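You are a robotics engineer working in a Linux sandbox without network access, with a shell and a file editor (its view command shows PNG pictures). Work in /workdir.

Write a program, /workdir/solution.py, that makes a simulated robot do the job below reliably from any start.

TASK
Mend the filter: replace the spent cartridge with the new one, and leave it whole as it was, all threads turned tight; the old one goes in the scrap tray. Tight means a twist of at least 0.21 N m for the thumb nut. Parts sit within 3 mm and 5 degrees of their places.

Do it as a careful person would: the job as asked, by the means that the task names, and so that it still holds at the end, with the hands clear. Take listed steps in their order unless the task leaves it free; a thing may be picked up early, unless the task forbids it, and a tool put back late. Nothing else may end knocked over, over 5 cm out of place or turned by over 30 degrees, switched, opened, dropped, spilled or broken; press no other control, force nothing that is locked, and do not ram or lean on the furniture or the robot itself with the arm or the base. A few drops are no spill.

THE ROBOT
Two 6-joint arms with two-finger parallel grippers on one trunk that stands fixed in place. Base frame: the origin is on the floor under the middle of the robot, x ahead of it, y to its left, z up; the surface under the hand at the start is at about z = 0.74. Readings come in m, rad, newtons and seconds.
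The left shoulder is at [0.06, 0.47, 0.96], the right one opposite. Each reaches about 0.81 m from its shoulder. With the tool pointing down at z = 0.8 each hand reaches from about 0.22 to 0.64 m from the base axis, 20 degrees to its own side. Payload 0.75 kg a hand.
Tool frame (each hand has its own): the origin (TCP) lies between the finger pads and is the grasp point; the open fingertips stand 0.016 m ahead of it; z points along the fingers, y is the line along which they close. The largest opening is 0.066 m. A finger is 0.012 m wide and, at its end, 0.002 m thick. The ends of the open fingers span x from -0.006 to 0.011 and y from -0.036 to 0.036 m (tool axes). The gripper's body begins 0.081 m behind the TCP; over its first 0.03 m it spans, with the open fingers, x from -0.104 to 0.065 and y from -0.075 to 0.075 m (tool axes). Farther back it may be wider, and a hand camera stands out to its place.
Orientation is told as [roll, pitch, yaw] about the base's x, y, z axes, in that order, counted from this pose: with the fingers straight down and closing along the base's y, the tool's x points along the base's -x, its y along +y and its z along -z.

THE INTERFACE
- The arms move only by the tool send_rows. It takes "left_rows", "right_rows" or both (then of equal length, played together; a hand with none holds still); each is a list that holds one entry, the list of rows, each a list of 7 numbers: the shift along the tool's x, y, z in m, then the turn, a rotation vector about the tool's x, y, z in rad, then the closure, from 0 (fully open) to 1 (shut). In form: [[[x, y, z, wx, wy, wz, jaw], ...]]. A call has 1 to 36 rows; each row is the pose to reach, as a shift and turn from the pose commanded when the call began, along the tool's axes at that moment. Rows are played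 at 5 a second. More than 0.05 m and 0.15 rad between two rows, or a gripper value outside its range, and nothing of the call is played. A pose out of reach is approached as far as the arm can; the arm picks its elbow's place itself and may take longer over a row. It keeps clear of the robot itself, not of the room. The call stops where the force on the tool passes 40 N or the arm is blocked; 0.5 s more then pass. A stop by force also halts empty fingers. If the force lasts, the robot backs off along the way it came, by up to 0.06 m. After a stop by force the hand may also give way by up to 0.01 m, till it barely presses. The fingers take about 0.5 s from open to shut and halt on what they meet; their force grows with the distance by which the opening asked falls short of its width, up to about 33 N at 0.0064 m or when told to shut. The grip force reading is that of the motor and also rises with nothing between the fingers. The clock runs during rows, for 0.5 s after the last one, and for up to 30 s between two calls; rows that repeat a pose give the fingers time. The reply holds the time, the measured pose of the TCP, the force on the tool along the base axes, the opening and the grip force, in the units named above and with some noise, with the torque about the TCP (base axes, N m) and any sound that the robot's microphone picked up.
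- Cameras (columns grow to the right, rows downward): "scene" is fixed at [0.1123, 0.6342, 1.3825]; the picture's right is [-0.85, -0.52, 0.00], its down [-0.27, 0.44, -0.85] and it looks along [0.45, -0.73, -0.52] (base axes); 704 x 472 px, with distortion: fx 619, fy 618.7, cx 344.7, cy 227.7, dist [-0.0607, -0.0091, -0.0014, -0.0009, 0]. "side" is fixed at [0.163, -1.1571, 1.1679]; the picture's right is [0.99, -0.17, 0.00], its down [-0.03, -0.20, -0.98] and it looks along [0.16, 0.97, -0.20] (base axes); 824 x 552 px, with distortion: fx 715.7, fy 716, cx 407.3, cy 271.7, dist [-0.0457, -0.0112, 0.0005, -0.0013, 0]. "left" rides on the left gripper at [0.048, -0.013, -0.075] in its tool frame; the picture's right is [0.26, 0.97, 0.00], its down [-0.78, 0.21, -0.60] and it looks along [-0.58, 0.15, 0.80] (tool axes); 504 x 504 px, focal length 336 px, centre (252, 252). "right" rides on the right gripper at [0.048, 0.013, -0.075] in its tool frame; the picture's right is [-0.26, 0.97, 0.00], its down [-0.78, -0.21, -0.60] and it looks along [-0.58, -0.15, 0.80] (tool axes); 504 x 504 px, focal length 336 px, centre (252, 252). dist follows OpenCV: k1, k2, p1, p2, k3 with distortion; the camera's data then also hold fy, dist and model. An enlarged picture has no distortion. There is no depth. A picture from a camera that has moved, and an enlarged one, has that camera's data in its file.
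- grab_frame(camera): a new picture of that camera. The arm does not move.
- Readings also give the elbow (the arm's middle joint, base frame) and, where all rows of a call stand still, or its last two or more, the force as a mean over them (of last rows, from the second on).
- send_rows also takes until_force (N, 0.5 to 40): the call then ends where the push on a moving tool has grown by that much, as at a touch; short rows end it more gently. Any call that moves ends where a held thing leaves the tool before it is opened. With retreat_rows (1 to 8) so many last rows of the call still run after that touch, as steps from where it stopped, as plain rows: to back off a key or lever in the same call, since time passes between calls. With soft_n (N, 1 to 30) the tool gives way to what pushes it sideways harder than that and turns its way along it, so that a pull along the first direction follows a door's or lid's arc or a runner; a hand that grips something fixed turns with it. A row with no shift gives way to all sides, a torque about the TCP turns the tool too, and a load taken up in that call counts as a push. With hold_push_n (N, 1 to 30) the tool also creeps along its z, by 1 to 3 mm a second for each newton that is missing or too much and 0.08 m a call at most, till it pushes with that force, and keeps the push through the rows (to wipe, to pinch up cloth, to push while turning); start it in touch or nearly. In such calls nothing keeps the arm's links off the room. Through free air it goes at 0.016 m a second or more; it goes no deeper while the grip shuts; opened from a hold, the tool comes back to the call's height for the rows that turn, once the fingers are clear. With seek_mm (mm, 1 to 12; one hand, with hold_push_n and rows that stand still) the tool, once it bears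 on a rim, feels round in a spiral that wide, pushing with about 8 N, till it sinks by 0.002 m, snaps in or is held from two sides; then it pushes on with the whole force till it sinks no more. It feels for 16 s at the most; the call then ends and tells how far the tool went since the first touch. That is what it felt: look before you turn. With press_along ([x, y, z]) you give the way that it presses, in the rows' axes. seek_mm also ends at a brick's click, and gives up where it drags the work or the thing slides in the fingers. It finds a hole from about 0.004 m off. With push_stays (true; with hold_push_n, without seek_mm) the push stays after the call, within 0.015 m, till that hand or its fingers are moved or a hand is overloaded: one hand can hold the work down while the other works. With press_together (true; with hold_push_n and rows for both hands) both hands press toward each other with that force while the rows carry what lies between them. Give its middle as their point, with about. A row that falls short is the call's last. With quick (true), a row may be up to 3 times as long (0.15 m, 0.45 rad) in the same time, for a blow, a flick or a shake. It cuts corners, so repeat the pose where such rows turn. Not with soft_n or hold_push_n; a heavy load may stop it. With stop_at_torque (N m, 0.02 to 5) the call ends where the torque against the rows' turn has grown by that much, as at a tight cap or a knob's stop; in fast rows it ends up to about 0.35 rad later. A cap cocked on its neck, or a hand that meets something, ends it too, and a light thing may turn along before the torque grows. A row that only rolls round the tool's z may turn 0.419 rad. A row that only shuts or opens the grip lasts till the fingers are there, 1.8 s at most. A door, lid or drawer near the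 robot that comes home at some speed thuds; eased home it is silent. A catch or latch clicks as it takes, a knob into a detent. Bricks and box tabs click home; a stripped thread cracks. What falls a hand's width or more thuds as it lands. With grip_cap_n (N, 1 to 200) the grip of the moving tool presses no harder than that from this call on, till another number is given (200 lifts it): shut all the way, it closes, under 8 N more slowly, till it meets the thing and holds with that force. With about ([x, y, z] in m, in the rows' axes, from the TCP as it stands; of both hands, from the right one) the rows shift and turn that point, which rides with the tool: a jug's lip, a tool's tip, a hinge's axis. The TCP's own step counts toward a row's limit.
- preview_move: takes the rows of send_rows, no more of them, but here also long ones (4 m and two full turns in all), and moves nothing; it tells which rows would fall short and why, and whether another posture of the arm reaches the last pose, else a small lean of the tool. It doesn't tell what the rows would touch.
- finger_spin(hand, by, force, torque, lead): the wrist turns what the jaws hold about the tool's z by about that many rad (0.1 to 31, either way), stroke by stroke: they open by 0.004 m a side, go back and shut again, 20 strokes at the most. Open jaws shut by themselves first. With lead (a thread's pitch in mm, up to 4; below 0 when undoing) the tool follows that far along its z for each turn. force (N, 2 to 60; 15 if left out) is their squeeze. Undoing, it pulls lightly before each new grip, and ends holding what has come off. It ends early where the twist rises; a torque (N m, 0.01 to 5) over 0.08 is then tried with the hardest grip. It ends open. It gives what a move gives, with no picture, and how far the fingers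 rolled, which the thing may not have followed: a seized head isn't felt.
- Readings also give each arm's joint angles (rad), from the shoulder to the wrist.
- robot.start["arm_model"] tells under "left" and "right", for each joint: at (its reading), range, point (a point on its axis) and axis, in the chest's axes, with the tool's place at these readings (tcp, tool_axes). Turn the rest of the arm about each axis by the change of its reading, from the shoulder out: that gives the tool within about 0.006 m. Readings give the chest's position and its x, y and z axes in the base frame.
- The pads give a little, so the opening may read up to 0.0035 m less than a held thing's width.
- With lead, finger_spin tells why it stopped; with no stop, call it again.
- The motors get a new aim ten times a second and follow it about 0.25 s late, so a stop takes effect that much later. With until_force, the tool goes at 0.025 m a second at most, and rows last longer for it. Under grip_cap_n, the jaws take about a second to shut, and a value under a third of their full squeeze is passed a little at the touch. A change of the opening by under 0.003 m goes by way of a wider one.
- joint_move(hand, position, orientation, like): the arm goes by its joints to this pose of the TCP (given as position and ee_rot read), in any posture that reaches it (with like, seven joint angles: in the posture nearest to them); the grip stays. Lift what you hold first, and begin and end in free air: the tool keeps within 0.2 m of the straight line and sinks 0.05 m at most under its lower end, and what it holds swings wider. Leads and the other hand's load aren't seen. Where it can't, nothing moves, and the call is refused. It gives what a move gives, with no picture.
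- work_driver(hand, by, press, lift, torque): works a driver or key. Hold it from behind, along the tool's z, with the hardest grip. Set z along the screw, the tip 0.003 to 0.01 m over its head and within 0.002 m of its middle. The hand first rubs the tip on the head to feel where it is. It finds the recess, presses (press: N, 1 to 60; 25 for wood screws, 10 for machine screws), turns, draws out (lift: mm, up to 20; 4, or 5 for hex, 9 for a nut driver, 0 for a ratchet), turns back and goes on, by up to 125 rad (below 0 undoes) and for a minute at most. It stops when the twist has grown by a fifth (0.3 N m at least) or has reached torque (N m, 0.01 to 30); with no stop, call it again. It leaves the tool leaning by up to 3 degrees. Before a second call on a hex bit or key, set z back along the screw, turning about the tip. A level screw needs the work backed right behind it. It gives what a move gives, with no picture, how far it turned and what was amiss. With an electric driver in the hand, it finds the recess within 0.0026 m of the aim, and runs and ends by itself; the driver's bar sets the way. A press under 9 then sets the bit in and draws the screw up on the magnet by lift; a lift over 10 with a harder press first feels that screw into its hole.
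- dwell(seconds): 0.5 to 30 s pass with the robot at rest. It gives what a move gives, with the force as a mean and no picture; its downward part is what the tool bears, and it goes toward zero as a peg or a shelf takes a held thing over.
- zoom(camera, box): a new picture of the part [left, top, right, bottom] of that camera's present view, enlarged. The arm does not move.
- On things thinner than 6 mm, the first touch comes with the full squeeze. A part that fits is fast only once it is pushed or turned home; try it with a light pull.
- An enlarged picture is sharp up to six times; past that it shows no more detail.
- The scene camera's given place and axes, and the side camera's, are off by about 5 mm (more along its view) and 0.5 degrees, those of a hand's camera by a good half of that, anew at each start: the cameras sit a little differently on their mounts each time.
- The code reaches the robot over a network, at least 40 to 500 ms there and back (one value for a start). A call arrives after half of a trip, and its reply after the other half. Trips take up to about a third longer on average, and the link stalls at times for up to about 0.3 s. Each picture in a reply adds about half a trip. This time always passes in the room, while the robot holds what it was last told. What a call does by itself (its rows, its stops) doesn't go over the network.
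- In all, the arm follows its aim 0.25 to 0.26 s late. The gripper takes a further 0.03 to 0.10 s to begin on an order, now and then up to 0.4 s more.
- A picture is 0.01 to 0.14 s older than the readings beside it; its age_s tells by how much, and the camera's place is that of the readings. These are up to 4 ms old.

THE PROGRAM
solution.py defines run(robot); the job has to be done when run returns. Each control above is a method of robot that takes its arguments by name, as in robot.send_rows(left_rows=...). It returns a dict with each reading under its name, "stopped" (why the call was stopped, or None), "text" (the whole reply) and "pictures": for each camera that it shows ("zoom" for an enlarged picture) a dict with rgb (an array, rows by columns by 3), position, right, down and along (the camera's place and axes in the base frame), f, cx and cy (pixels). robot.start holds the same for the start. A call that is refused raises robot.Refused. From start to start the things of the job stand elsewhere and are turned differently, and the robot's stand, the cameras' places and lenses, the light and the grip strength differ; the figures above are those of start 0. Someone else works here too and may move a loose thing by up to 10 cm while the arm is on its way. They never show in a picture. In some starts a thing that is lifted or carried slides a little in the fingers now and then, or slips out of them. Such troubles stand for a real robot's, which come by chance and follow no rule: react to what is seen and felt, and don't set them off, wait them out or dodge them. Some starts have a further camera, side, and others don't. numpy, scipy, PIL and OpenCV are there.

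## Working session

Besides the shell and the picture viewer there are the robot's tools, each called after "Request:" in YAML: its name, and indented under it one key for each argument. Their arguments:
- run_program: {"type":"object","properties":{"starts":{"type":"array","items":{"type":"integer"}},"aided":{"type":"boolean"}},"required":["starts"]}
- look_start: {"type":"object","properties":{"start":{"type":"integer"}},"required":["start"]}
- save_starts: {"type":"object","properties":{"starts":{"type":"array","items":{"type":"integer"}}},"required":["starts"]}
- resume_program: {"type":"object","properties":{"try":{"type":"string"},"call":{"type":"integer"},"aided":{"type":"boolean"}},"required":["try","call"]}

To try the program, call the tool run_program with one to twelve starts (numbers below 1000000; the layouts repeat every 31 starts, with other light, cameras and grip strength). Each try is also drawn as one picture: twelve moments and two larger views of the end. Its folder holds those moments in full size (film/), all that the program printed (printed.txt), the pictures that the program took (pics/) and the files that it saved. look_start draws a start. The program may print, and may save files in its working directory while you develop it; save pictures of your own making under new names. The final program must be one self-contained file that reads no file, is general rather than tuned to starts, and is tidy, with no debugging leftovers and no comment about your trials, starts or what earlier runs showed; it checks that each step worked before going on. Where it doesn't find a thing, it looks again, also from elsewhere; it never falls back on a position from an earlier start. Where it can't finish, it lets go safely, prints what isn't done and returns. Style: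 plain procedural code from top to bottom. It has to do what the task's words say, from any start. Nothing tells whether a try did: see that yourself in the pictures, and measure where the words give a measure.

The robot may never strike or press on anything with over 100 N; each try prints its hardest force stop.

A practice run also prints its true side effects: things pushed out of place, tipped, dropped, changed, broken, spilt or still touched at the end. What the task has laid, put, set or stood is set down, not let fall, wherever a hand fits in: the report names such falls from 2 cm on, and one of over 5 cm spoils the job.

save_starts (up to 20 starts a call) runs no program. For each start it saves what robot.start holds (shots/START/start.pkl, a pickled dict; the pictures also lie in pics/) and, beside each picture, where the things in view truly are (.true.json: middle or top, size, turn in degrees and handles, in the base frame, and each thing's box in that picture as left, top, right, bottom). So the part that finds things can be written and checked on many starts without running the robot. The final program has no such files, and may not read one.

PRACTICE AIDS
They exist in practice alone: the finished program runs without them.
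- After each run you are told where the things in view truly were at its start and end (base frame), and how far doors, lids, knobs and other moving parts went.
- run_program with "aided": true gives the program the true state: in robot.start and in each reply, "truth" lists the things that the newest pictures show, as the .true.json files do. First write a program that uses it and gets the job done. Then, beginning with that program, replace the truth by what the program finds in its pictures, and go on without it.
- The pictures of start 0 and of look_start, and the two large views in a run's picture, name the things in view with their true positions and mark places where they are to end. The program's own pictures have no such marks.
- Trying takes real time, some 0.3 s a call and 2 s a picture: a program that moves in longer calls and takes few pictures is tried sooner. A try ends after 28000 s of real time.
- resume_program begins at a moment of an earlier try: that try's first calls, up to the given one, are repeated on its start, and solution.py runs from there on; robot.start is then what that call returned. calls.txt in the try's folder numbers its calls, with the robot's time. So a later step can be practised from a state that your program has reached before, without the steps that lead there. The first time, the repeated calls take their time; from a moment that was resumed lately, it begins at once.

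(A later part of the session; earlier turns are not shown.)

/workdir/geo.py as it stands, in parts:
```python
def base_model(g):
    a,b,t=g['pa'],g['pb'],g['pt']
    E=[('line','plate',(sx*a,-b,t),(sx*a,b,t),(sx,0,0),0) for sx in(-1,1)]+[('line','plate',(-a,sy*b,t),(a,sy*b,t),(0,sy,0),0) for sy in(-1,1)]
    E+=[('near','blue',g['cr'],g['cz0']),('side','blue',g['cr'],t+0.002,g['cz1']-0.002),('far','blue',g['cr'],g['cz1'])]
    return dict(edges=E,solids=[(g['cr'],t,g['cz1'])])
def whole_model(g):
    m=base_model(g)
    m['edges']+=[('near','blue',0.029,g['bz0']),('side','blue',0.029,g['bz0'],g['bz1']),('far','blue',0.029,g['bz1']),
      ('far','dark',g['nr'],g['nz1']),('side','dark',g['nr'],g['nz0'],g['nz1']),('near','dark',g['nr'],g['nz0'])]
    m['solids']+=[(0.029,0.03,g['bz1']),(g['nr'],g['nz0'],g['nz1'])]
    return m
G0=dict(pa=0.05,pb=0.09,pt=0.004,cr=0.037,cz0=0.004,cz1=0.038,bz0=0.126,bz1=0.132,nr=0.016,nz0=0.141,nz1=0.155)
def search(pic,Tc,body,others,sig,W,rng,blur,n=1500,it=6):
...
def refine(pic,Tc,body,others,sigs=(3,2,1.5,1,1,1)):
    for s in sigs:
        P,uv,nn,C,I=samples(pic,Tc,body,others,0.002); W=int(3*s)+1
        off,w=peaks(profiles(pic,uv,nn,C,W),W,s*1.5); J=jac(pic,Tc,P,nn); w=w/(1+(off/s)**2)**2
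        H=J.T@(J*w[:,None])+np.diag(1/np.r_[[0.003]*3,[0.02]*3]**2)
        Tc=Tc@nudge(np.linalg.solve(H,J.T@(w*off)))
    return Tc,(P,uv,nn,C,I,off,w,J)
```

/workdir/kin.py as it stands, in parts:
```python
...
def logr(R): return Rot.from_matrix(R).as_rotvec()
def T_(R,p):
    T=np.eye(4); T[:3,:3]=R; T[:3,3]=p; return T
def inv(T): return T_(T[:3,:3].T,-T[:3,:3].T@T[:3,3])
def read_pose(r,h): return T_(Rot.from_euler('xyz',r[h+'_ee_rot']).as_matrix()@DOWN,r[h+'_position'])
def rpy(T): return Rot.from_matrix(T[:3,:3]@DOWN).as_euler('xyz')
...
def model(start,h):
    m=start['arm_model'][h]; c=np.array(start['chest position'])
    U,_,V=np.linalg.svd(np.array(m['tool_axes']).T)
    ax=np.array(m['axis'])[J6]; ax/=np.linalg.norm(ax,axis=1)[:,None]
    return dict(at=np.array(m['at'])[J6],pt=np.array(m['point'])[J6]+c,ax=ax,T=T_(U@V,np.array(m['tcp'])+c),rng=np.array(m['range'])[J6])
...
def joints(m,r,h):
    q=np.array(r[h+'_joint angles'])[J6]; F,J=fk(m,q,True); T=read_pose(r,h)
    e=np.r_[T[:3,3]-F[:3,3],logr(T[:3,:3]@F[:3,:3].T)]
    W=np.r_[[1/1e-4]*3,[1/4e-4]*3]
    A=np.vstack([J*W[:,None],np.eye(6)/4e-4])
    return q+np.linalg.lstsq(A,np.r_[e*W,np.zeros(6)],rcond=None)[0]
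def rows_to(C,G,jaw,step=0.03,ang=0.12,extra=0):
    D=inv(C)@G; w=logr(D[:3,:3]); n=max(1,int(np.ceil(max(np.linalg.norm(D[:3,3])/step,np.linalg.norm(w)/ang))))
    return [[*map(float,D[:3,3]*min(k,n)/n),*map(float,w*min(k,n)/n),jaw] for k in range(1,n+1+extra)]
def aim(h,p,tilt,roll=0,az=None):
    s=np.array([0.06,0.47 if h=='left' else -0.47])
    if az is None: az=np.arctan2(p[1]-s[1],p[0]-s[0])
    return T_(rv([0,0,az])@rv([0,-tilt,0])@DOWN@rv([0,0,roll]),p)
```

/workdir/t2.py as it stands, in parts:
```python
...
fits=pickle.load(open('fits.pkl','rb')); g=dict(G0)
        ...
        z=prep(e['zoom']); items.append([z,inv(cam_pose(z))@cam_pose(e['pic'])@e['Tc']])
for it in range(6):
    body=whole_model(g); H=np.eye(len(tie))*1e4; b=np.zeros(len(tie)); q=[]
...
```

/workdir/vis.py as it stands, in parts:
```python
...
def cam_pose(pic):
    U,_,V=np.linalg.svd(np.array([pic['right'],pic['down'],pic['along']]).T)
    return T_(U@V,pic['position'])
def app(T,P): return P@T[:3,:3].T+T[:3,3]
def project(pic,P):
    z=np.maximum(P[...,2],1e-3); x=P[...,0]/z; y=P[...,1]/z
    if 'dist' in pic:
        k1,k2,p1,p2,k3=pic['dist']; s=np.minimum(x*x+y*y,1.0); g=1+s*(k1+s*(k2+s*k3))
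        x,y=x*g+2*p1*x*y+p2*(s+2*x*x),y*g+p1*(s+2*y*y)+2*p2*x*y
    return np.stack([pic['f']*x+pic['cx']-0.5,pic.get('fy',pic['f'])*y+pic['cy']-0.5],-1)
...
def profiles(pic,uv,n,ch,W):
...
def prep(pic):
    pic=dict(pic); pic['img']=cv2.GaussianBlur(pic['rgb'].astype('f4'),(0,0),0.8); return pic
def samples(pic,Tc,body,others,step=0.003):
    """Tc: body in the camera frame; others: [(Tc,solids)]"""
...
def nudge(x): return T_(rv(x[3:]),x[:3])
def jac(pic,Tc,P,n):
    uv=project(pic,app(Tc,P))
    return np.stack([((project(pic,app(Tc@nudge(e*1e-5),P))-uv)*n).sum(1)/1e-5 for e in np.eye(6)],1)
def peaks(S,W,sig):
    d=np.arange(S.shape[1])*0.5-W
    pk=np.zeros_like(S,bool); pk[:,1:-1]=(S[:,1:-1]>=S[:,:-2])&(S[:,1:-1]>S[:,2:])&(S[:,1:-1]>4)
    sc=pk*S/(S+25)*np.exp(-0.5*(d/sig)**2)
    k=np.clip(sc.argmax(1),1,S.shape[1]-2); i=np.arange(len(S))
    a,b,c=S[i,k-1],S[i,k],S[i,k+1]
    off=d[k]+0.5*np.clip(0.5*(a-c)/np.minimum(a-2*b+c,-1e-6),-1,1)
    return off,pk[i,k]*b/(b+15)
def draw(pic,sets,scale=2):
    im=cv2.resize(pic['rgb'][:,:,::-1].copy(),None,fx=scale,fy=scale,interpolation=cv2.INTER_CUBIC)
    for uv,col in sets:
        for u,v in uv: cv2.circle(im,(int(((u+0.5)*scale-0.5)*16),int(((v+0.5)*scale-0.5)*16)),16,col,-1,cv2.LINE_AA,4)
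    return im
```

View /workdir/v/a.png

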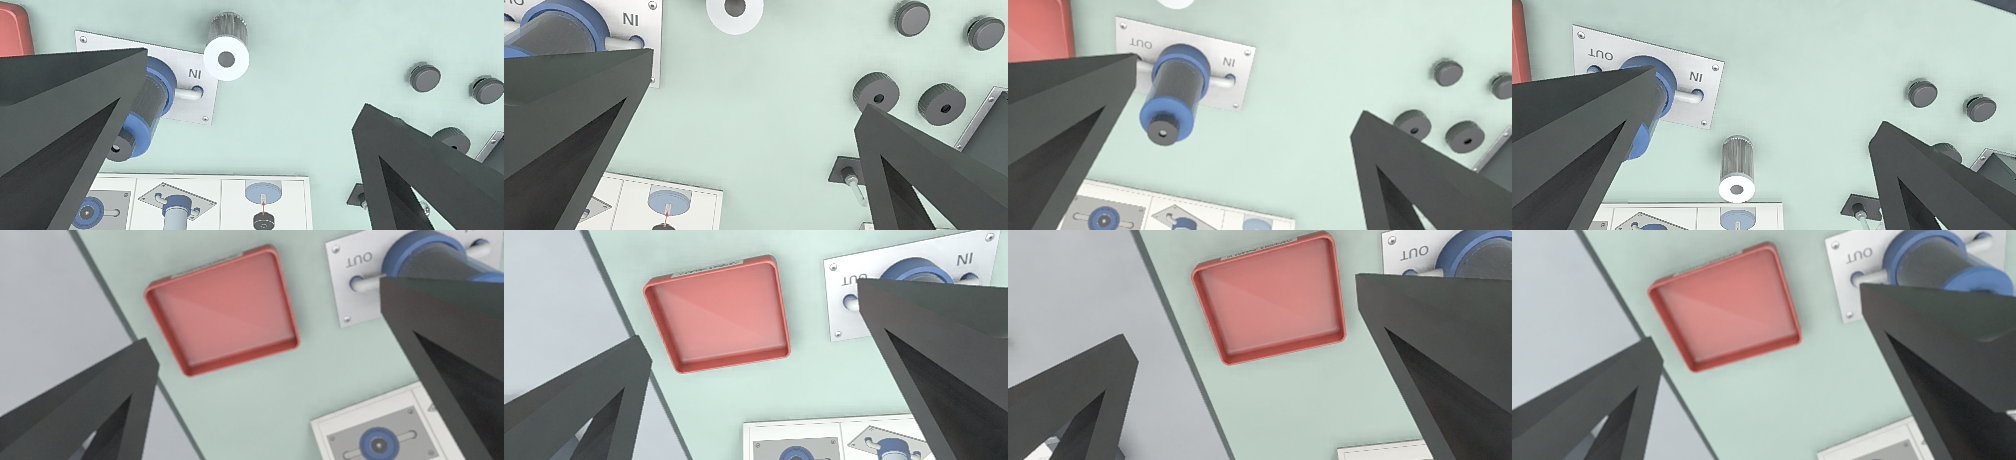

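```bash
cd /workdir; sed -i "s/(sx,0,0),0) for/(sx,0,0),g['dr']) for/; s/(0,sy,0),0) for/(0,sy,0),g['dr']) for/; s/G0=dict(pa=0.05,pb=0.09,pt=0.004/G0=dict(dr=0.003,pa=0.0515,pb=0.0915,pt=0.003/" geo.py
python3 - <<'E'
s=open('t2.py').read()
s=s.replace("tie={","tie={'dr':[(i,'d') for i in range(4)],").replace("        Jg=","        d['d']=-d['z']*(P[:,2]<g['pt']-1e-5)\n        Jg=").replace("range(6):","range(12):")
s=s[:s.index('ims=[]')]+"""
z=fits[1]['zoom']['rgb'][:,:,::-1]; z2=fits[23]['zoom']['rgb'][:,:,::-1]
cv2.imwrite('v/a.png',np.hstack([cv2.resize(a[:300],None,fx=2,fy=2,interpolation=cv2.INTER_CUBIC) for a in(z,z2)]))
"""
open('t2.py','w').write(s)
E
python3 t2.py | tail -3
```

```text
{'dr': 3.46, 'pa': 52.0, 'pb': 90.83, 'pt': 3.41, 'cr': 36.95, 'cz0': 3.94, 'cz1': 38.08, 'bz0': 125.87, 'bz1': 132.27, 'nr': 16.25, 'nz0': 140.65, 'nz1': 155.0} 0.4469236014494098
{'dr': 3.41, 'pa': 52.02, 'pb': 90.8, 'pt': 3.48, 'cr': 36.95, 'cz0': 3.82, 'cz1': 38.12, 'bz0': 125.83, 'bz1': 132.28, 'nr': 16.25, 'nz0': 140.62, 'nz1': 155.0} 0.4481282997161975
{'dr': 3.37, 'pa': 52.04, 'pb': 90.78, 'pt': 3.52, 'cr': 36.94, 'cz0': 3.69, 'cz1': 38.18, 'bz0': 125.78, 'bz1': 132.29, 'nr': 16.25, 'nz0': 140.59, 'nz1': 155.0} 0.44740160491474473
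```

View /workdir/v/a.png

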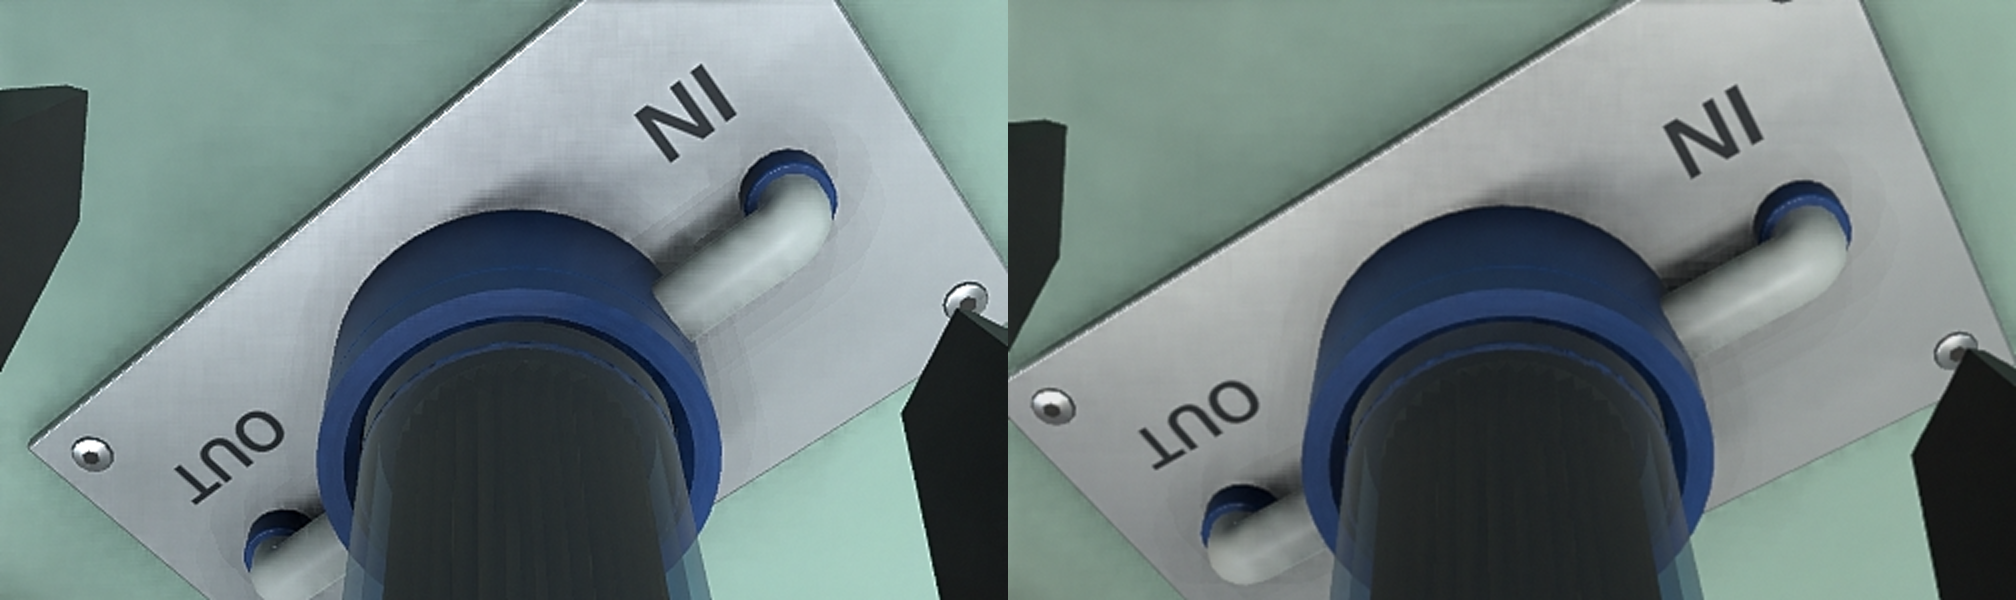

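```bash
cd /workdir; cat > t3.py <<'E'
exec(open('kin.py').read());exec(open('vis.py').read());exec(open('geo.py').read())
from scipy.optimize import least_squares
np.set_printoptions(precision=2,suppress=True,linewidth=200)
S=[pickle.load(open(f'shots/{i}/start.pkl','rb')) for i in range(31)]
X={h:inv(read_pose(S[0],h))@cam_pose(S[0]['pictures'][h]) for h in('left','right')}
print(X['left']*1000)
pic=S[0]['pictures']['left']; M=np.array([1,-1,1])
def tri(a,b): return least_squares(lambda p:np.r_[project(pic,app(inv(X['left']),p*M))-a,project(pic,app(inv(X['left']),p))-b],[0,0.033,0.016]).x
A=tri((139,148),(367,204)); B=tri((146,182),(352,230))
def ln(P,a,b):
    def f(v):
        o=[]
        for m,t in((M,a),(1,b)):
            u0=project(pic,app(inv(X['left']),P*m)); u1=project(pic,app(inv(X['left']),np.r_[v,-0.01]*m)); d=(u1-u0)/np.linalg.norm(u1-u0); e=np.array(t)-u0
            o.append(d[0]*e[1]-d[1]*e[0])
        return o
    return np.r_[least_squares(f,P[:2]).x,-0.01]
V=np.array([ln(A,(0,158),(504,308)),A,A-[0,0.002,0],B,ln(B,(0,455),(410,504))]); print(V*1000)
def fm(V,w):
    E=[]
    for s in(1,-1):
        U=(V+[0,(w-0.066)/2,0])*[1,s,1]
        E+=[('line','dark',U[0],U[1],(1,0,0),0),('line','dark',U[2],U[3],(0,-s,1),0),('line','dark',U[3],U[4],(-1,-s,0),0)]
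    return dict(edges=E,solids=[])
rng=np.random.default_rng(0); items=[]
sig=np.r_[[0.003]*3,[0.005]*3]
for s in S:
    for h in X:
        p=prep(s['pictures'][h]); Xh=inv(read_pose(s,h))@cam_pose(p); w=s[h+'_gripper_width']
        Tc=search(p,inv(Xh),fm(V,0.066),[],sig,40,rng,4); items.append([p,inv(Xh),logr(np.eye(3)),Tc,h])
for it in range(15):
    H=np.eye(15)/0.002**2; b=np.zeros(15); D=[];Q=[]
    for item in items:
        p,T0,_,Tc,h=item; sg=3 if it<4 else 1.2; W=int(3*sg)+1
        for rep in range(3):
            P,uv,nn,C,I=samples(p,Tc,fm(V,0.066),[],0.001)
            off,w=peaks(profiles(p,uv,nn,C,W),W,sg*1.5); J=jac(p,Tc,P,nn); w=w/(1+(off/sg)**2)**2*0.5
            d=inv(T0)@Tc; x=np.r_[d[:3,3],logr(d[:3,:3])]; Hp=J.T@(J*w[:,None])+np.diag(1/sig**2); g=J.T@(w*off)-x/sig**2
            if rep<2: Tc=Tc@nudge(np.linalg.solve(Hp,g))
        item[3]=Tc; D.append(x*([1,1,1,1,1,1])); Q.append(w.mean())
        Jg=np.zeros((len(P),15))
        for k in range(6):
            i0,i1=[(0,1),(2,3),(3,4)][k%3]; s=1 if k<3 else -1; m=I==k
            t=np.linalg.norm(P[m]*[1,s,1]-V[i0],axis=1)/np.linalg.norm(V[i1]-V[i0])
            Jg[m,3*i0:3*i0+3]=J[m,:3]*[1,s,1]*(1-t)[:,None]; Jg[m,3*i1:3*i1+3]=J[m,:3]*[1,s,1]*t[:,None]
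        Cx=J.T@(Jg*w[:,None]); H+=Jg.T@(Jg*w[:,None])-Cx.T@np.linalg.solve(Hp,Cx); b+=Jg.T@(w*off)-Cx.T@np.linalg.solve(Hp,g)
    V=V+np.linalg.solve(H+np.eye(15)*1e7*0.1,b).reshape(5,3)
D=np.array(D); print(V*1000); print('mean',D[::2].mean(0)*1000,D[1::2].mean(0)*1000,'sd',D.std(0)*1000,'max',np.abs(D).max(0)*1000); print(np.sort(Q)[:8],np.median(Q))
ims=[draw(items[k][0],[(samples(items[k][0],items[k][3],fm(V,0.066),[],0.001)[1],(0,255,255))])[200:800] for k in list(np.argsort(Q)[:2])+[0,1]]
cv2.imwrite('v/a.png',np.vstack([np.hstack(ims[:2]),np.hstack(ims[2:])]))
E
python3 t3.py
```

```text
bash:  1541 Killed                     python3 t3.py
```

View /workdir/v/a.png

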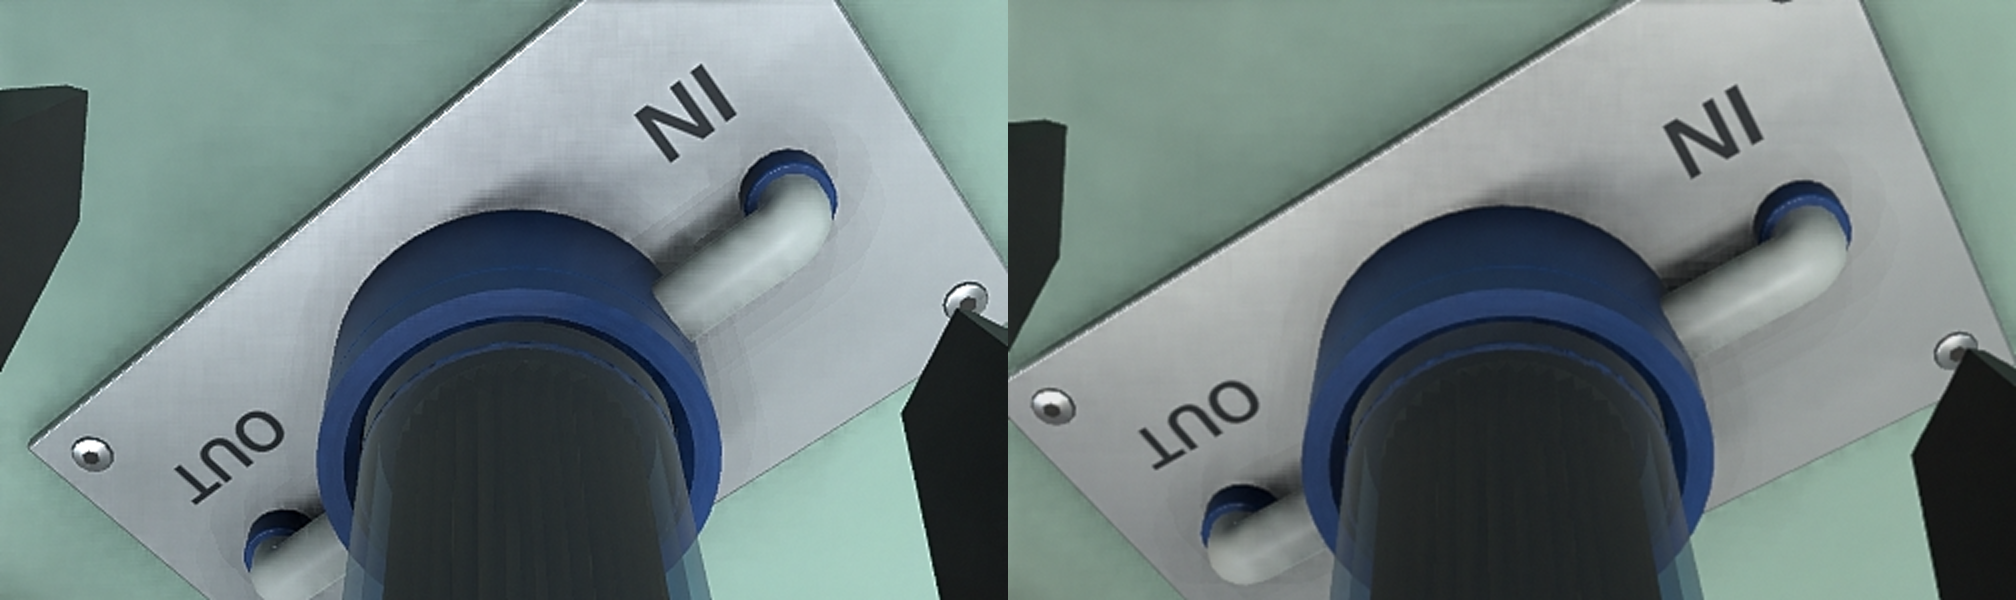

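```bash
cd /workdir; (ulimit -v 2500000; OPENBLAS_NUM_THREADS=1 timeout 200 python3 -u t3.py 2>&1 | tail -22)
```

```text
[[ 254.4  -776.1  -577.02   48.28]
 [ 967.1   203.69  152.41  -12.99]
 [  -0.76 -596.81  802.38  -75.05]
 [   0.      0.      0.   1000.  ]]
[[-10390744.41  27778551.42       -10.  ]
 [        8.09        35.24        18.7 ]
 [        8.09        33.24        18.7 ]
 [        1.98        31.02        11.26]
 [       -6.14        33.53       -10.  ]]
Traceback (most recent call last):
  File "/workdir/t3.py", line 30, in <module>
    Tc=search(p,inv(Xh),fm(V,0.066),[],sig,40,rng,4); items.append([p,inv(Xh),logr(np.eye(3)),Tc,h])
  File "<string>", line 14, in search
  File "<string>", line 60, in samples
  File "<string>", line 36, in outline
numpy._core._exceptions._ArrayMemoryError: Unable to allocate 261. MiB for an array with shape (11407044, 3) and data type float64
```

```bash
cd /workdir; python3 - <<'E'
s=open('t3.py').read()
s=s.replace("        return o\n    return np.r_[least_squares(f,P[:2]).x,-0.01]","        return o+list((v-P[:2])*20)\n    return np.r_[least_squares(f,P[:2]+[0,0.01],x_scale=0.001).x,-0.01]")
open('t3.py','w').write(s)
E
(ulimit -v 2500000; OPENBLAS_NUM_THREADS=1 timeout 400 python3 -u t3.py 2>&1 | tail -14)
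```

```text
 [  -0.76 -596.81  802.38  -75.05]
 [   0.      0.      0.   1000.  ]]
[[-43.95 195.52 -10.  ]
 [  8.09  35.24  18.7 ]
 [  8.09  33.24  18.7 ]
 [  1.98  31.02  11.26]
 [ -6.14  33.53 -10.  ]]
[[-19.38 197.88 -30.26]
 [ 10.86  33.76   8.17]
 [ 11.07  33.84  18.82]
 [ -3.08  33.81  19.04]
 [-12.69  36.52  -7.11]]
mean [ 0.36  0.29 -1.04  0.21 -0.11 -1.69] [ 0.05 -1.    0.6  -0.95 -0.09  2.19] sd [2.63 2.11 2.99 1.58 0.35 3.62] max [ 8.78  5.24  5.89  5.95  0.91 15.17]
[0.12 0.14 0.18 0.19 0.19 0.21 0.22 0.22] 0.26556141674100175
```

```bash
cd /workdir; cat > exp3.py <<'E'
def run(robot):
    th={t['name']:t for t in robot.start['truth']}
    F=np.array(th['filter bell']['centre'])
    log=[]
    park={'left':aim('left',[0.25,0.28,1.05],0.1),'right':aim('right',[0.25,-0.28,1.05],0.1)}
    for h in park: robot.joint_move(hand=h,position=list(park[h][:3,3]),orientation=list(map(float,rpy(park[h]))))
    for h in ('left','right'):
        m=model(robot.start,h); C=park[h]
        G=aim(h,np.r_[F[0]-0.03,F[1]+(0.03 if h=='left' else -0.05),0.96],-0.05)
        for roll,jaw in [(0,0),(0,0.3),(0,0.6),(0,0.9),(-1.2,0),(-0.6,0),(0.6,0),(1.2,0),(0,0)]:
            G2=G@nudge(np.r_[0,0,0,0,0,roll])
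            r=robot.send_rows(**{h+'_rows':[rows_to(C,G2,jaw,extra=3)]}); C=G2
            p=robot.grab_frame(camera=h)['pictures'][h]
            log.append(dict(h=h,q=joints(m,r,h),T=read_pose(r,h),pic=p,F=F,C=C,m=m,w=r[h+'_gripper_width'],roll=roll))
        r=robot.send_rows(**{h+'_rows':[rows_to(C,park[h],0)]})
    pickle.dump(log,open('log.pkl','wb'))
E
cat kin.py vis.py exp3.py > solution.py
```

```text
(no output)
```

Request:
run_program:
  starts: [0,2,9,1]
  aided: true

```text
start 0: the program ran to its end; ended at 58 s after 40 calls; force stops 0; side effects: none; picture: runs/006_start0/film.png
truly, at the start (base frame, m): new cartridge middle [0.347, 0.113, 0.787], turned -116.0 degrees; filter bell middle [0.433, 0.02, 0.822], turned -90.0 degrees; thumb nut middle [0.433, 0.02, 0.884], turned -90.0 degrees; spent cartridge middle [0.433, 0.02, 0.817], turned -90.0 degrees; scrap top [0.423, -0.195, 0.744], turned -90.0 degrees; scrap tray middle [0.423, -0.195, 0.754], turned -90.0 degrees; plunger knob middle [0.353, 0.375, 0.752], turned -90.0 degrees
truly, at the end (base frame, m): new cartridge middle [0.347, 0.113, 0.787], turned -116.0 degrees; filter bell middle [0.433, 0.02, 0.822], turned -90.0 degrees; thumb nut middle [0.433, 0.02, 0.884], turned -90.0 degrees; spent cartridge middle [0.433, 0.02, 0.817], turned -90.0 degrees; scrap top [0.423, -0.195, 0.744], turned -90.0 degrees; plunger knob middle [0.353, 0.375, 0.752], turned -90.0 degrees; scrap tray middle [0.423, -0.195, 0.754], turned -90.0 degrees; plunger knob middle [0.353, 0.47, 0.752], turned -90.0 degrees; locking collar middle [0.448, 0.375, 0.751], turned -90.0 degrees; locking collar middle [0.448, 0.47, 0.751], turned -90.0 degrees; spout middle [0.552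, 0.387, 0.787], turned -90.0 degrees; cane sugar box middle [0.348, -0.562, 0.755], turned 3.0 degrees; spout middle [0.552, 0.443, 0.787], turned -90.0 degrees

start 2: the program ran to its end; ended at 66 s after 40 calls; force stops 0; side effects: none; picture: runs/006_start2/film.png
truly, at the start (base frame, m): new cartridge middle [0.303, 0.061, 0.787], turned -25.0 degrees; filter bell middle [0.433, 0.07, 0.822], turned -90.0 degrees; thumb nut middle [0.433, 0.07, 0.884], turned -90.0 degrees; spent cartridge middle [0.433, 0.07, 0.817], turned -90.0 degrees; scrap top [0.423, -0.145, 0.744], turned -90.0 degrees; scrap tray middle [0.423, -0.145, 0.754], turned -90.0 degrees
truly, at the end (base frame, m): new cartridge middle [0.303, 0.061, 0.787], turned -25.0 degrees; filter bell middle [0.433, 0.07, 0.822], turned -90.0 degrees; thumb nut middle [0.433, 0.07, 0.884], turned -90.0 degrees; spent cartridge middle [0.433, 0.07, 0.817], turned -90.0 degrees; scrap top [0.423, -0.145, 0.744], turned -90.0 degrees; plunger knob middle [0.353, 0.425, 0.752], turned -90.0 degrees; cane sugar box middle [0.348, -0.512, 0.755], turned 3.0 degrees; locking collar middle [0.448, 0.425, 0.751], turned -90.0 degrees; plunger knob middle [0.353, 0.52, 0.752], turned -90.0 degrees; scrap tray middle [0.423, -0.145, 0.754], turned -90.0 degrees; locking collar middle [0.448, 0.52, 0.751], turned -90.0 degrees; shipping label middle [0.531, -0.492, 0.815], turned -90.0 degrees; spout middle [0.552, 0.437, 0.787], turned -90.0 degrees; drip coffee box middle [0.348, -0.607, 0.761], turned -2.0 degrees

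start 9: the program ran to its end; ended at 74 s after 40 calls; force stops 0; side effects: none; picture: runs/006_start9/film.png
truly, at the start (base frame, m): new cartridge middle [0.416, 0.219, 0.787], turned 23.0 degrees; filter bell middle [0.433, 0.02, 0.822], turned -90.0 degrees; thumb nut middle [0.433, 0.02, 0.884], turned -90.0 degrees; spent cartridge middle [0.433, 0.02, 0.817], turned -90.0 degrees; scrap top [0.423, -0.195, 0.744], turned -90.0 degrees; scrap tray middle [0.423, -0.195, 0.754], turned -90.0 degrees; plunger knob middle [0.353, 0.375, 0.752], turned -90.0 degrees; locking collar middle [0.448, 0.375, 0.751], turned -90.0 degrees; spout middle [0.552, 0.387, 0.787], turned -90.0 degrees; leaflet middle [0.705, -0.067, 0.873], turned -95.0 degrees; plunger knob middle [0.353, 0.47, 0.752], turned -90.0 degrees
truly, at the end (base frame, m): new cartridge middle [0.416, 0.219, 0.787], turned 23.0 degrees; filter bell middle [0.433, 0.02, 0.822], turned -90.0 degrees; thumb nut middle [0.433, 0.02, 0.884], turned -90.0 degrees; spent cartridge middle [0.433, 0.02, 0.817], turned -90.0 degrees; scrap top [0.423, -0.195, 0.744], turned -90.0 degrees; plunger knob middle [0.353, 0.375, 0.752], turned -90.0 degrees; scrap tray middle [0.423, -0.195, 0.754], turned -90.0 degrees; plunger knob middle [0.353, 0.47, 0.752], turned -90.0 degrees; locking collar middle [0.448, 0.375, 0.751], turned -90.0 degrees; locking collar middle [0.448, 0.47, 0.751], turned -90.0 degrees; spout middle [0.552, 0.387, 0.787], turned -90.0 degrees; cane sugar box middle [0.348, -0.562, 0.755], turned 3.0 degrees; spout middle [0.552, 0.443, 0.787], turned -90.0 degrees; shipping label middle [0.531, -0.542, 0.815], turned -90.0 degrees

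start 1: the program ran to its end; ended at 54 s after 40 calls; force stops 0; side effects: none; picture: runs/006_start1/film.png
truly, at the start (base frame, m): new cartridge middle [0.356, 0.128, 0.787], turned -97.0 degrees; filter bell middle [0.433, -0.03, 0.822], turned -90.0 degrees; thumb nut middle [0.433, -0.03, 0.884], turned -90.0 degrees; spent cartridge middle [0.433, -0.03, 0.817], turned -90.0 degrees; scrap top [0.423, -0.245, 0.744], turned -90.0 degrees; scrap tray middle [0.423, -0.245, 0.754], turned -90.0 degrees; plunger knob middle [0.353, 0.325, 0.752], turned -90.0 degrees; locking collar middle [0.448, 0.325, 0.751], turned -90.0 degrees; spout middle [0.552, 0.337, 0.787], turned -90.0 degrees; plunger knob middle [0.353, 0.42, 0.752], turned -90.0 degrees; locking collar middle [0.448, 0.42, 0.751], turned -90.0 degrees; spout middle [0.552, 0.393, 0.787], turned -90.0 degrees
truly, at the end (base frame, m): new cartridge middle [0.356, 0.128, 0.787], turned -97.0 degrees; filter bell middle [0.433, -0.03, 0.822], turned -90.0 degrees; thumb nut middle [0.433, -0.03, 0.884], turned -90.0 degrees; spent cartridge middle [0.433, -0.03, 0.817], turned -90.0 degrees; scrap top [0.423, -0.245, 0.744], turned -90.0 degrees; plunger knob middle [0.353, 0.325, 0.752], turned -90.0 degrees; plunger knob middle [0.353, 0.42, 0.752], turned -90.0 degrees; scrap tray middle [0.423, -0.245, 0.754], turned -90.0 degrees; locking collar middle [0.448, 0.325, 0.751], turned -90.0 degrees; locking collar middle [0.448, 0.42, 0.751], turned -90.0 degrees; spout middle [0.552, 0.337, 0.787], turned -90.0 degrees; spout middle [0.552, 0.393, 0.787], turned -90.0 degrees; cane sugar box middle [0.348, -0.612, 0.755], turned 3.0 degrees
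```

```bash
cd /workdir; export OPENBLAS_NUM_THREADS=1; cat > t4.py <<'E'
exec(open('kin.py').read());exec(open('vis.py').read());exec(open('geo.py').read())
np.set_printoptions(precision=2,suppress=True,linewidth=200)
S=[pickle.load(open(f'shots/{i}/start.pkl','rb')) for i in range(31)]
V=np.array([[14,47,-4],[7,36,16],[7,33.5,16],[-4,33.5,16],[-11,34,-7]])*1e-3
def fm(V,w):
    E=[]
    for s in(1,-1):
        U=(V+[0,(w-0.066)/2,0])*[1,s,1]
        E+=[('line','dark',U[0],U[1],(1,0,0),0),('line','dark',U[2],U[3],(0,-s,1),0),('line','dark',U[3],U[4],(-1,-s,0),0)]
    return dict(edges=E,solids=[])
if __name__=='__main__':
  log=pickle.load(open('runs/006_start2/log.pkl','rb')); ims=[]
  for k in (0,1,2,3,9,10,11,12):
    e=log[k]; p=prep(e['pic']); X=inv(e['T'])@cam_pose(p); print(e['w'])
    p['rgb']=(255*(p['rgb']/255.)**0.55).astype('u1')
    ims.append(draw(p,[(samples(p,inv(X),fm(V,e['w']),[],0.001)[1],(0,255,255))],1))
  cv2.imwrite('v/a.png',np.vstack([np.hstack(ims[:4]),np.hstack(ims[4:])]))
E
python3 t4.py
```

```text
0.0662
0.0461
0.0262
0.006
0.0659
0.0457
0.0261
0.0058
```

View /workdir/v/a.png

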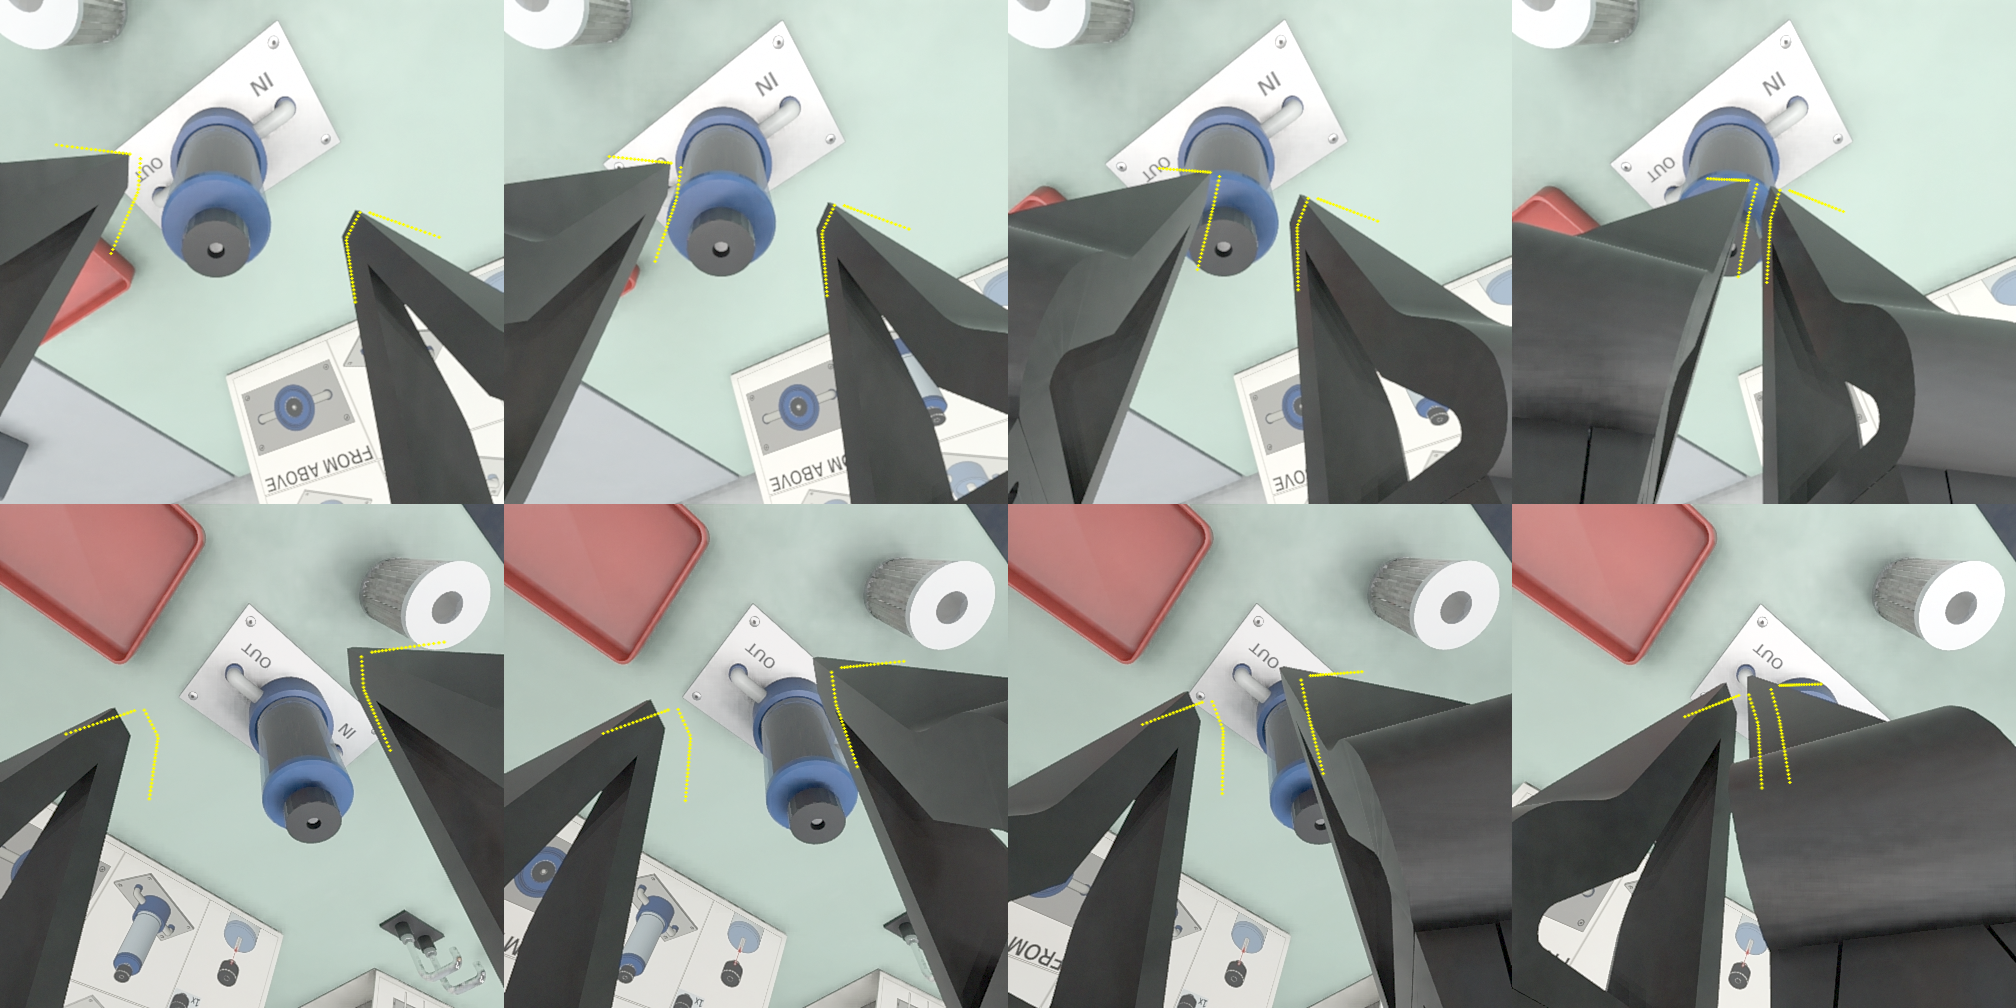

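```bash
cd /workdir; export OPENBLAS_NUM_THREADS=1; cat > t5.py <<'E'
__name__='x'
exec(open('t4.py').read())
from scipy.optimize import least_squares
V=np.array([[9,50,-4],[7,36,16],[7,33.5,16],[-4,33.5,16],[-11,36,-7]])*1e-3
rng=np.random.default_rng(0); groups=[]; sig=np.r_[[0.003]*3,[0.005]*3]
logs={r:pickle.load(open(f'runs/006_start{r}/log.pkl','rb')) for r in(0,2,9,1)}
for r,log in logs.items():
    for o in(0,9):
        e=log[o]; groups.append(dict(pics=[(prep(log[o+k]['pic']),[0.066,0.0459,0.026][k]) for k in range(3)],T0=inv(cam_pose(e['pic']))@e['T'],key=(r,o)))
for i,s in enumerate(S):
    if i in logs: continue
    for h in('left','right'): groups.append(dict(pics=[(prep(s['pictures'][h]),0.066)],T0=inv(cam_pose(s['pictures'][h]))@read_pose(s,h)))
for outer in range(3):
  use=groups[:8] if outer==0 else groups
  for g in use: g['T']=search(g['pics'][0][0],g['T0'],fm(V,0.066),[],sig,45,rng,4)
  for it in range(14):
    H=np.eye(15)/0.002**2; b=np.zeros(15); D=[];Q=[]
    for g in use:
        sg=5 if (it<6 and outer==0) else 2.5 if it<6 else 1.2; W=int(3*sg)+1
        for rep in range(3):
            parts=[]
            for p,wd in g['pics']:
                P,uv,nn,C,I=samples(p,g['T'],fm(V,wd),[],0.001)
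                off,w=peaks(profiles(p,uv,nn,C,W),W,sg*1.5); P2=P.copy(); P2[:,1]=np.abs(P[:,1])+(0.066-wd)/2
                parts.append((P2,I,off,w/(1+(off/sg)**2)**2*0.5,jac(p,g['T'],P,nn)))
            P,I,off,w,J=[np.concatenate(a) for a in zip(*parts)]
            d=inv(g['T0'])@g['T']; x=np.r_[d[:3,3],logr(d[:3,:3])]; Hp=J.T@(J*w[:,None])+np.diag(1/sig**2); gr=J.T@(w*off)-x/sig**2
            if rep<2: g['T']=g['T']@nudge(np.linalg.solve(Hp,gr))
        D.append(x); Q.append(w.mean()*2); Jg=np.zeros((len(P),15))
        for k in range(6):
            i0,i1=[(0,1),(2,3),(3,4)][k%3]; s=1 if k<3 else -1; m=I==k
            t=np.linalg.norm(P[m]-V[i0],axis=1)/np.linalg.norm(V[i1]-V[i0])
            Jg[m,3*i0:3*i0+3]=J[m,:3]*[1,s,1]*(1-t)[:,None]; Jg[m,3*i1:3*i1+3]=J[m,:3]*[1,s,1]*t[:,None]
        Cx=J.T@(Jg*w[:,None]); H+=Jg.T@(Jg*w[:,None])-Cx.T@np.linalg.solve(Hp,Cx); b+=Jg.T@(w*off)-Cx.T@np.linalg.solve(Hp,gr)
    V=V+np.linalg.solve(H+np.eye(15)*1e6,b).reshape(5,3)
    V[0]=V[1]+(V[0]-V[1])*(-0.004-V[1,2])/(V[0,2]-V[1,2]); V[4]=V[3]+(V[4]-V[3])*(-0.007-V[3,2])/(V[4,2]-V[3,2])
  D=np.array(D); print((V*1000).round(2).tolist()); print('mean',D[::2].mean(0)*1000,D[1::2].mean(0)*1000,'sd',D.std(0)*1000,'max',np.abs(D).max(0)*1000); print(np.sort(Q)[:8],np.median(Q))
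g=dict(dr=0.0034,pa=0.052,pb=0.091,pt=0.0034,cr=0.037,cz0=0.004,cz1=0.038,bz0=0.126,bz1=0.132,nr=0.0161,nz0=0.141,nz1=0.155); body=whole_model(g)
for gr in groups[:8]:
    r,o=gr['key']; poses=[]
    for e in logs[r][o+4:o+9]:
        pic=prep(e['pic']); F=T_(np.eye(3),np.r_[e['F'][:2],0.74]); T0=inv(cam_pose(pic))@F; eye=inv(T0)[:3,3]; L=np.zeros((6,6))
        for i in range(3):
            w=np.eye(3)[i]*0.04; L[:,i]=np.r_[np.cross(w,-eye),w]; L[i,3+i]=0.008
        c=[refine(pic,search(pic,search(pic,T0,body,[],L,55,rng,5),body,[],L*0.4,20,rng,2),body,[]) for _ in range(4)]
        Tc,res=max(c,key=lambda a:a[1][6].sum()); poses.append((F@inv(Tc)@gr['T'],e['T']))
    print(r,o,[(np.round((a[:3,3]-b[:3,3])*1000,1)).tolist() for a,b in poses])
    print('     ',[np.degrees(logr(a[:3,:3]@b[:3,:3].T)).round(1).tolist() for a,b in poses])
E
python3 t5.py
```

```text
[[12.75, 43.09, -4.0], [8.48, 35.0, 15.96], [7.1, 33.11, 15.38], [-1.02, 33.0, 15.15], [-8.73, 35.11, -7.0]]
mean [-0.33 -0.66  1.56 -0.73  0.58  1.21] [ 1.26 -0.14 -2.02  0.51 -0.55 -3.93] sd [1.45 2.61 3.39 1.21 0.97 2.72] max [3.86 4.72 6.34 2.49 2.22 5.2 ]
[0.7  0.71 0.72 0.74 0.74 0.74 0.74 0.77] 0.7362407998242102
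[[12.38, 43.69, -4.0], [8.21, 35.32, 16.03], [7.07, 33.11, 16.26], [-1.44, 32.98, 15.98], [-9.56, 35.2, -7.0]]
mean [ 0.27 -0.33 -0.95 -0.52  0.09  1.1 ] [-0.26 -0.58  0.94 -0.15 -0.1  -0.42] sd [2.31 1.78 2.96 1.6  0.61 3.32] max [ 7.08  4.73  7.24  5.63  2.8  13.3 ]
[0.47 0.48 0.52 0.52 0.57 0.58 0.6  0.6 ] 0.727446604751138
[[12.36, 43.71, -4.0], [8.2, 35.32, 16.03], [7.07, 33.12, 16.4], [-1.49, 32.98, 16.11], [-9.66, 35.21, -7.0]]
mean [ 0.31 -0.34 -1.11 -0.39  0.11  0.77] [-0.31 -0.7   1.11  0.02 -0.09 -0.86] sd [2.29 1.74 3.1  1.62 0.63 3.27] max [ 7.03  4.72  7.38  5.32  2.9  11.74]
[0.43 0.48 0.51 0.57 0.59 0.59 0.61 0.61] 0.7276202400780338
0 0 [[-1.3, 2.1, 3.5], [-1.8, 2.4, 3.7], [-0.4, 2.4, 3.1], [0.3, 1.9, 2.5], [-0.9, 2.6, 3.4]]
      [[0.5, 0.1, -3.2], [0.4, 0.0, -3.0], [0.5, 0.2, -3.0], [0.6, 0.3, -3.1], [0.4, 0.1, -3.0]]
0 9 [[-0.6, -0.8, 2.9], [-1.3, -1.4, 3.5], [-2.5, -1.1, 4.2], [-1.7, -0.8, 3.5], [-1.8, -1.7, 3.6]]
      [[1.8, 0.8, -2.1], [1.8, 0.9, -2.2], [1.6, 0.8, -2.2], [1.7, 1.0, -1.9], [1.8, 0.8, -2.1]]
2 0 [[0.3, -1.3, 1.4], [-0.1, -0.9, 1.6], [0.8, 0.0, 1.1], [1.3, -0.3, 0.6], [0.4, -0.1, 1.4]]
      [[2.0, -2.3, -2.2], [1.9, -2.3, -1.9], [1.9, -2.1, -2.0], [2.0, -2.1, -2.0], [1.9, -2.2, -1.9]]
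2 9 [[0.5, -9.9, 3.0], [-0.6, -10.7, 3.1], [-1.8, -10.9, 2.7], [-2.3, -11.4, 2.1], [-0.5, -10.5, 3.2]]
      [[-0.3, 2.2, 0.7], [-0.2, 2.3, 0.6], [0.1, 2.4, 0.7], [0.5, 2.0, 0.9], [-0.1, 2.4, 0.8]]
9 0 [[0.8, 2.6, 2.7], [0.6, 3.2, 3.0], [2.2, 3.2, 2.5], [2.5, 3.0, 1.6], [1.4, 3.8, 2.6]]
      [[-0.2, 0.7, -3.0], [-0.1, 0.8, -2.8], [0.2, 1.0, -2.7], [0.3, 1.0, -2.7], [-0.2, 0.9, -2.8]]
9 9 [[-1.0, -2.0, 2.6], [-1.8, -2.3, 2.9], [-2.8, -1.9, 3.4], [-2.7, -1.8, 3.1], [-2.0, -2.7, 3.0]]
      [[0.7, 0.9, 2.9], [0.8, 0.8, 2.7], [0.8, 0.8, 2.7], [1.0, 0.9, 3.1], [0.9, 0.9, 2.9]]
1 0 [[0.4, 13.0, 1.3], [-2.5, 16.0, 0.0], [-0.7, 15.6, 0.3], [-0.9, 16.4, -0.5], [0.5, 14.2, 1.1]]
      [[3.6, 0.8, -3.0], [3.6, 0.7, -2.8], [3.5, 0.6, -2.8], [3.5, 0.7, -2.8], [3.5, 0.6, -3.0]]
1 9 [[1.6, -5.0, 2.5], [0.9, -5.4, 2.9], [-0.5, -5.0, 3.4], [0.6, -4.6, 3.3], [0.7, -5.2, 3.2]]
      [[-0.8, 1.3, 3.1], [-0.6, 1.2, 3.1], [-0.6, 1.0, 3.1], [-0.6, 1.2, 3.4], [-0.6, 1.2, 3.3]]
```

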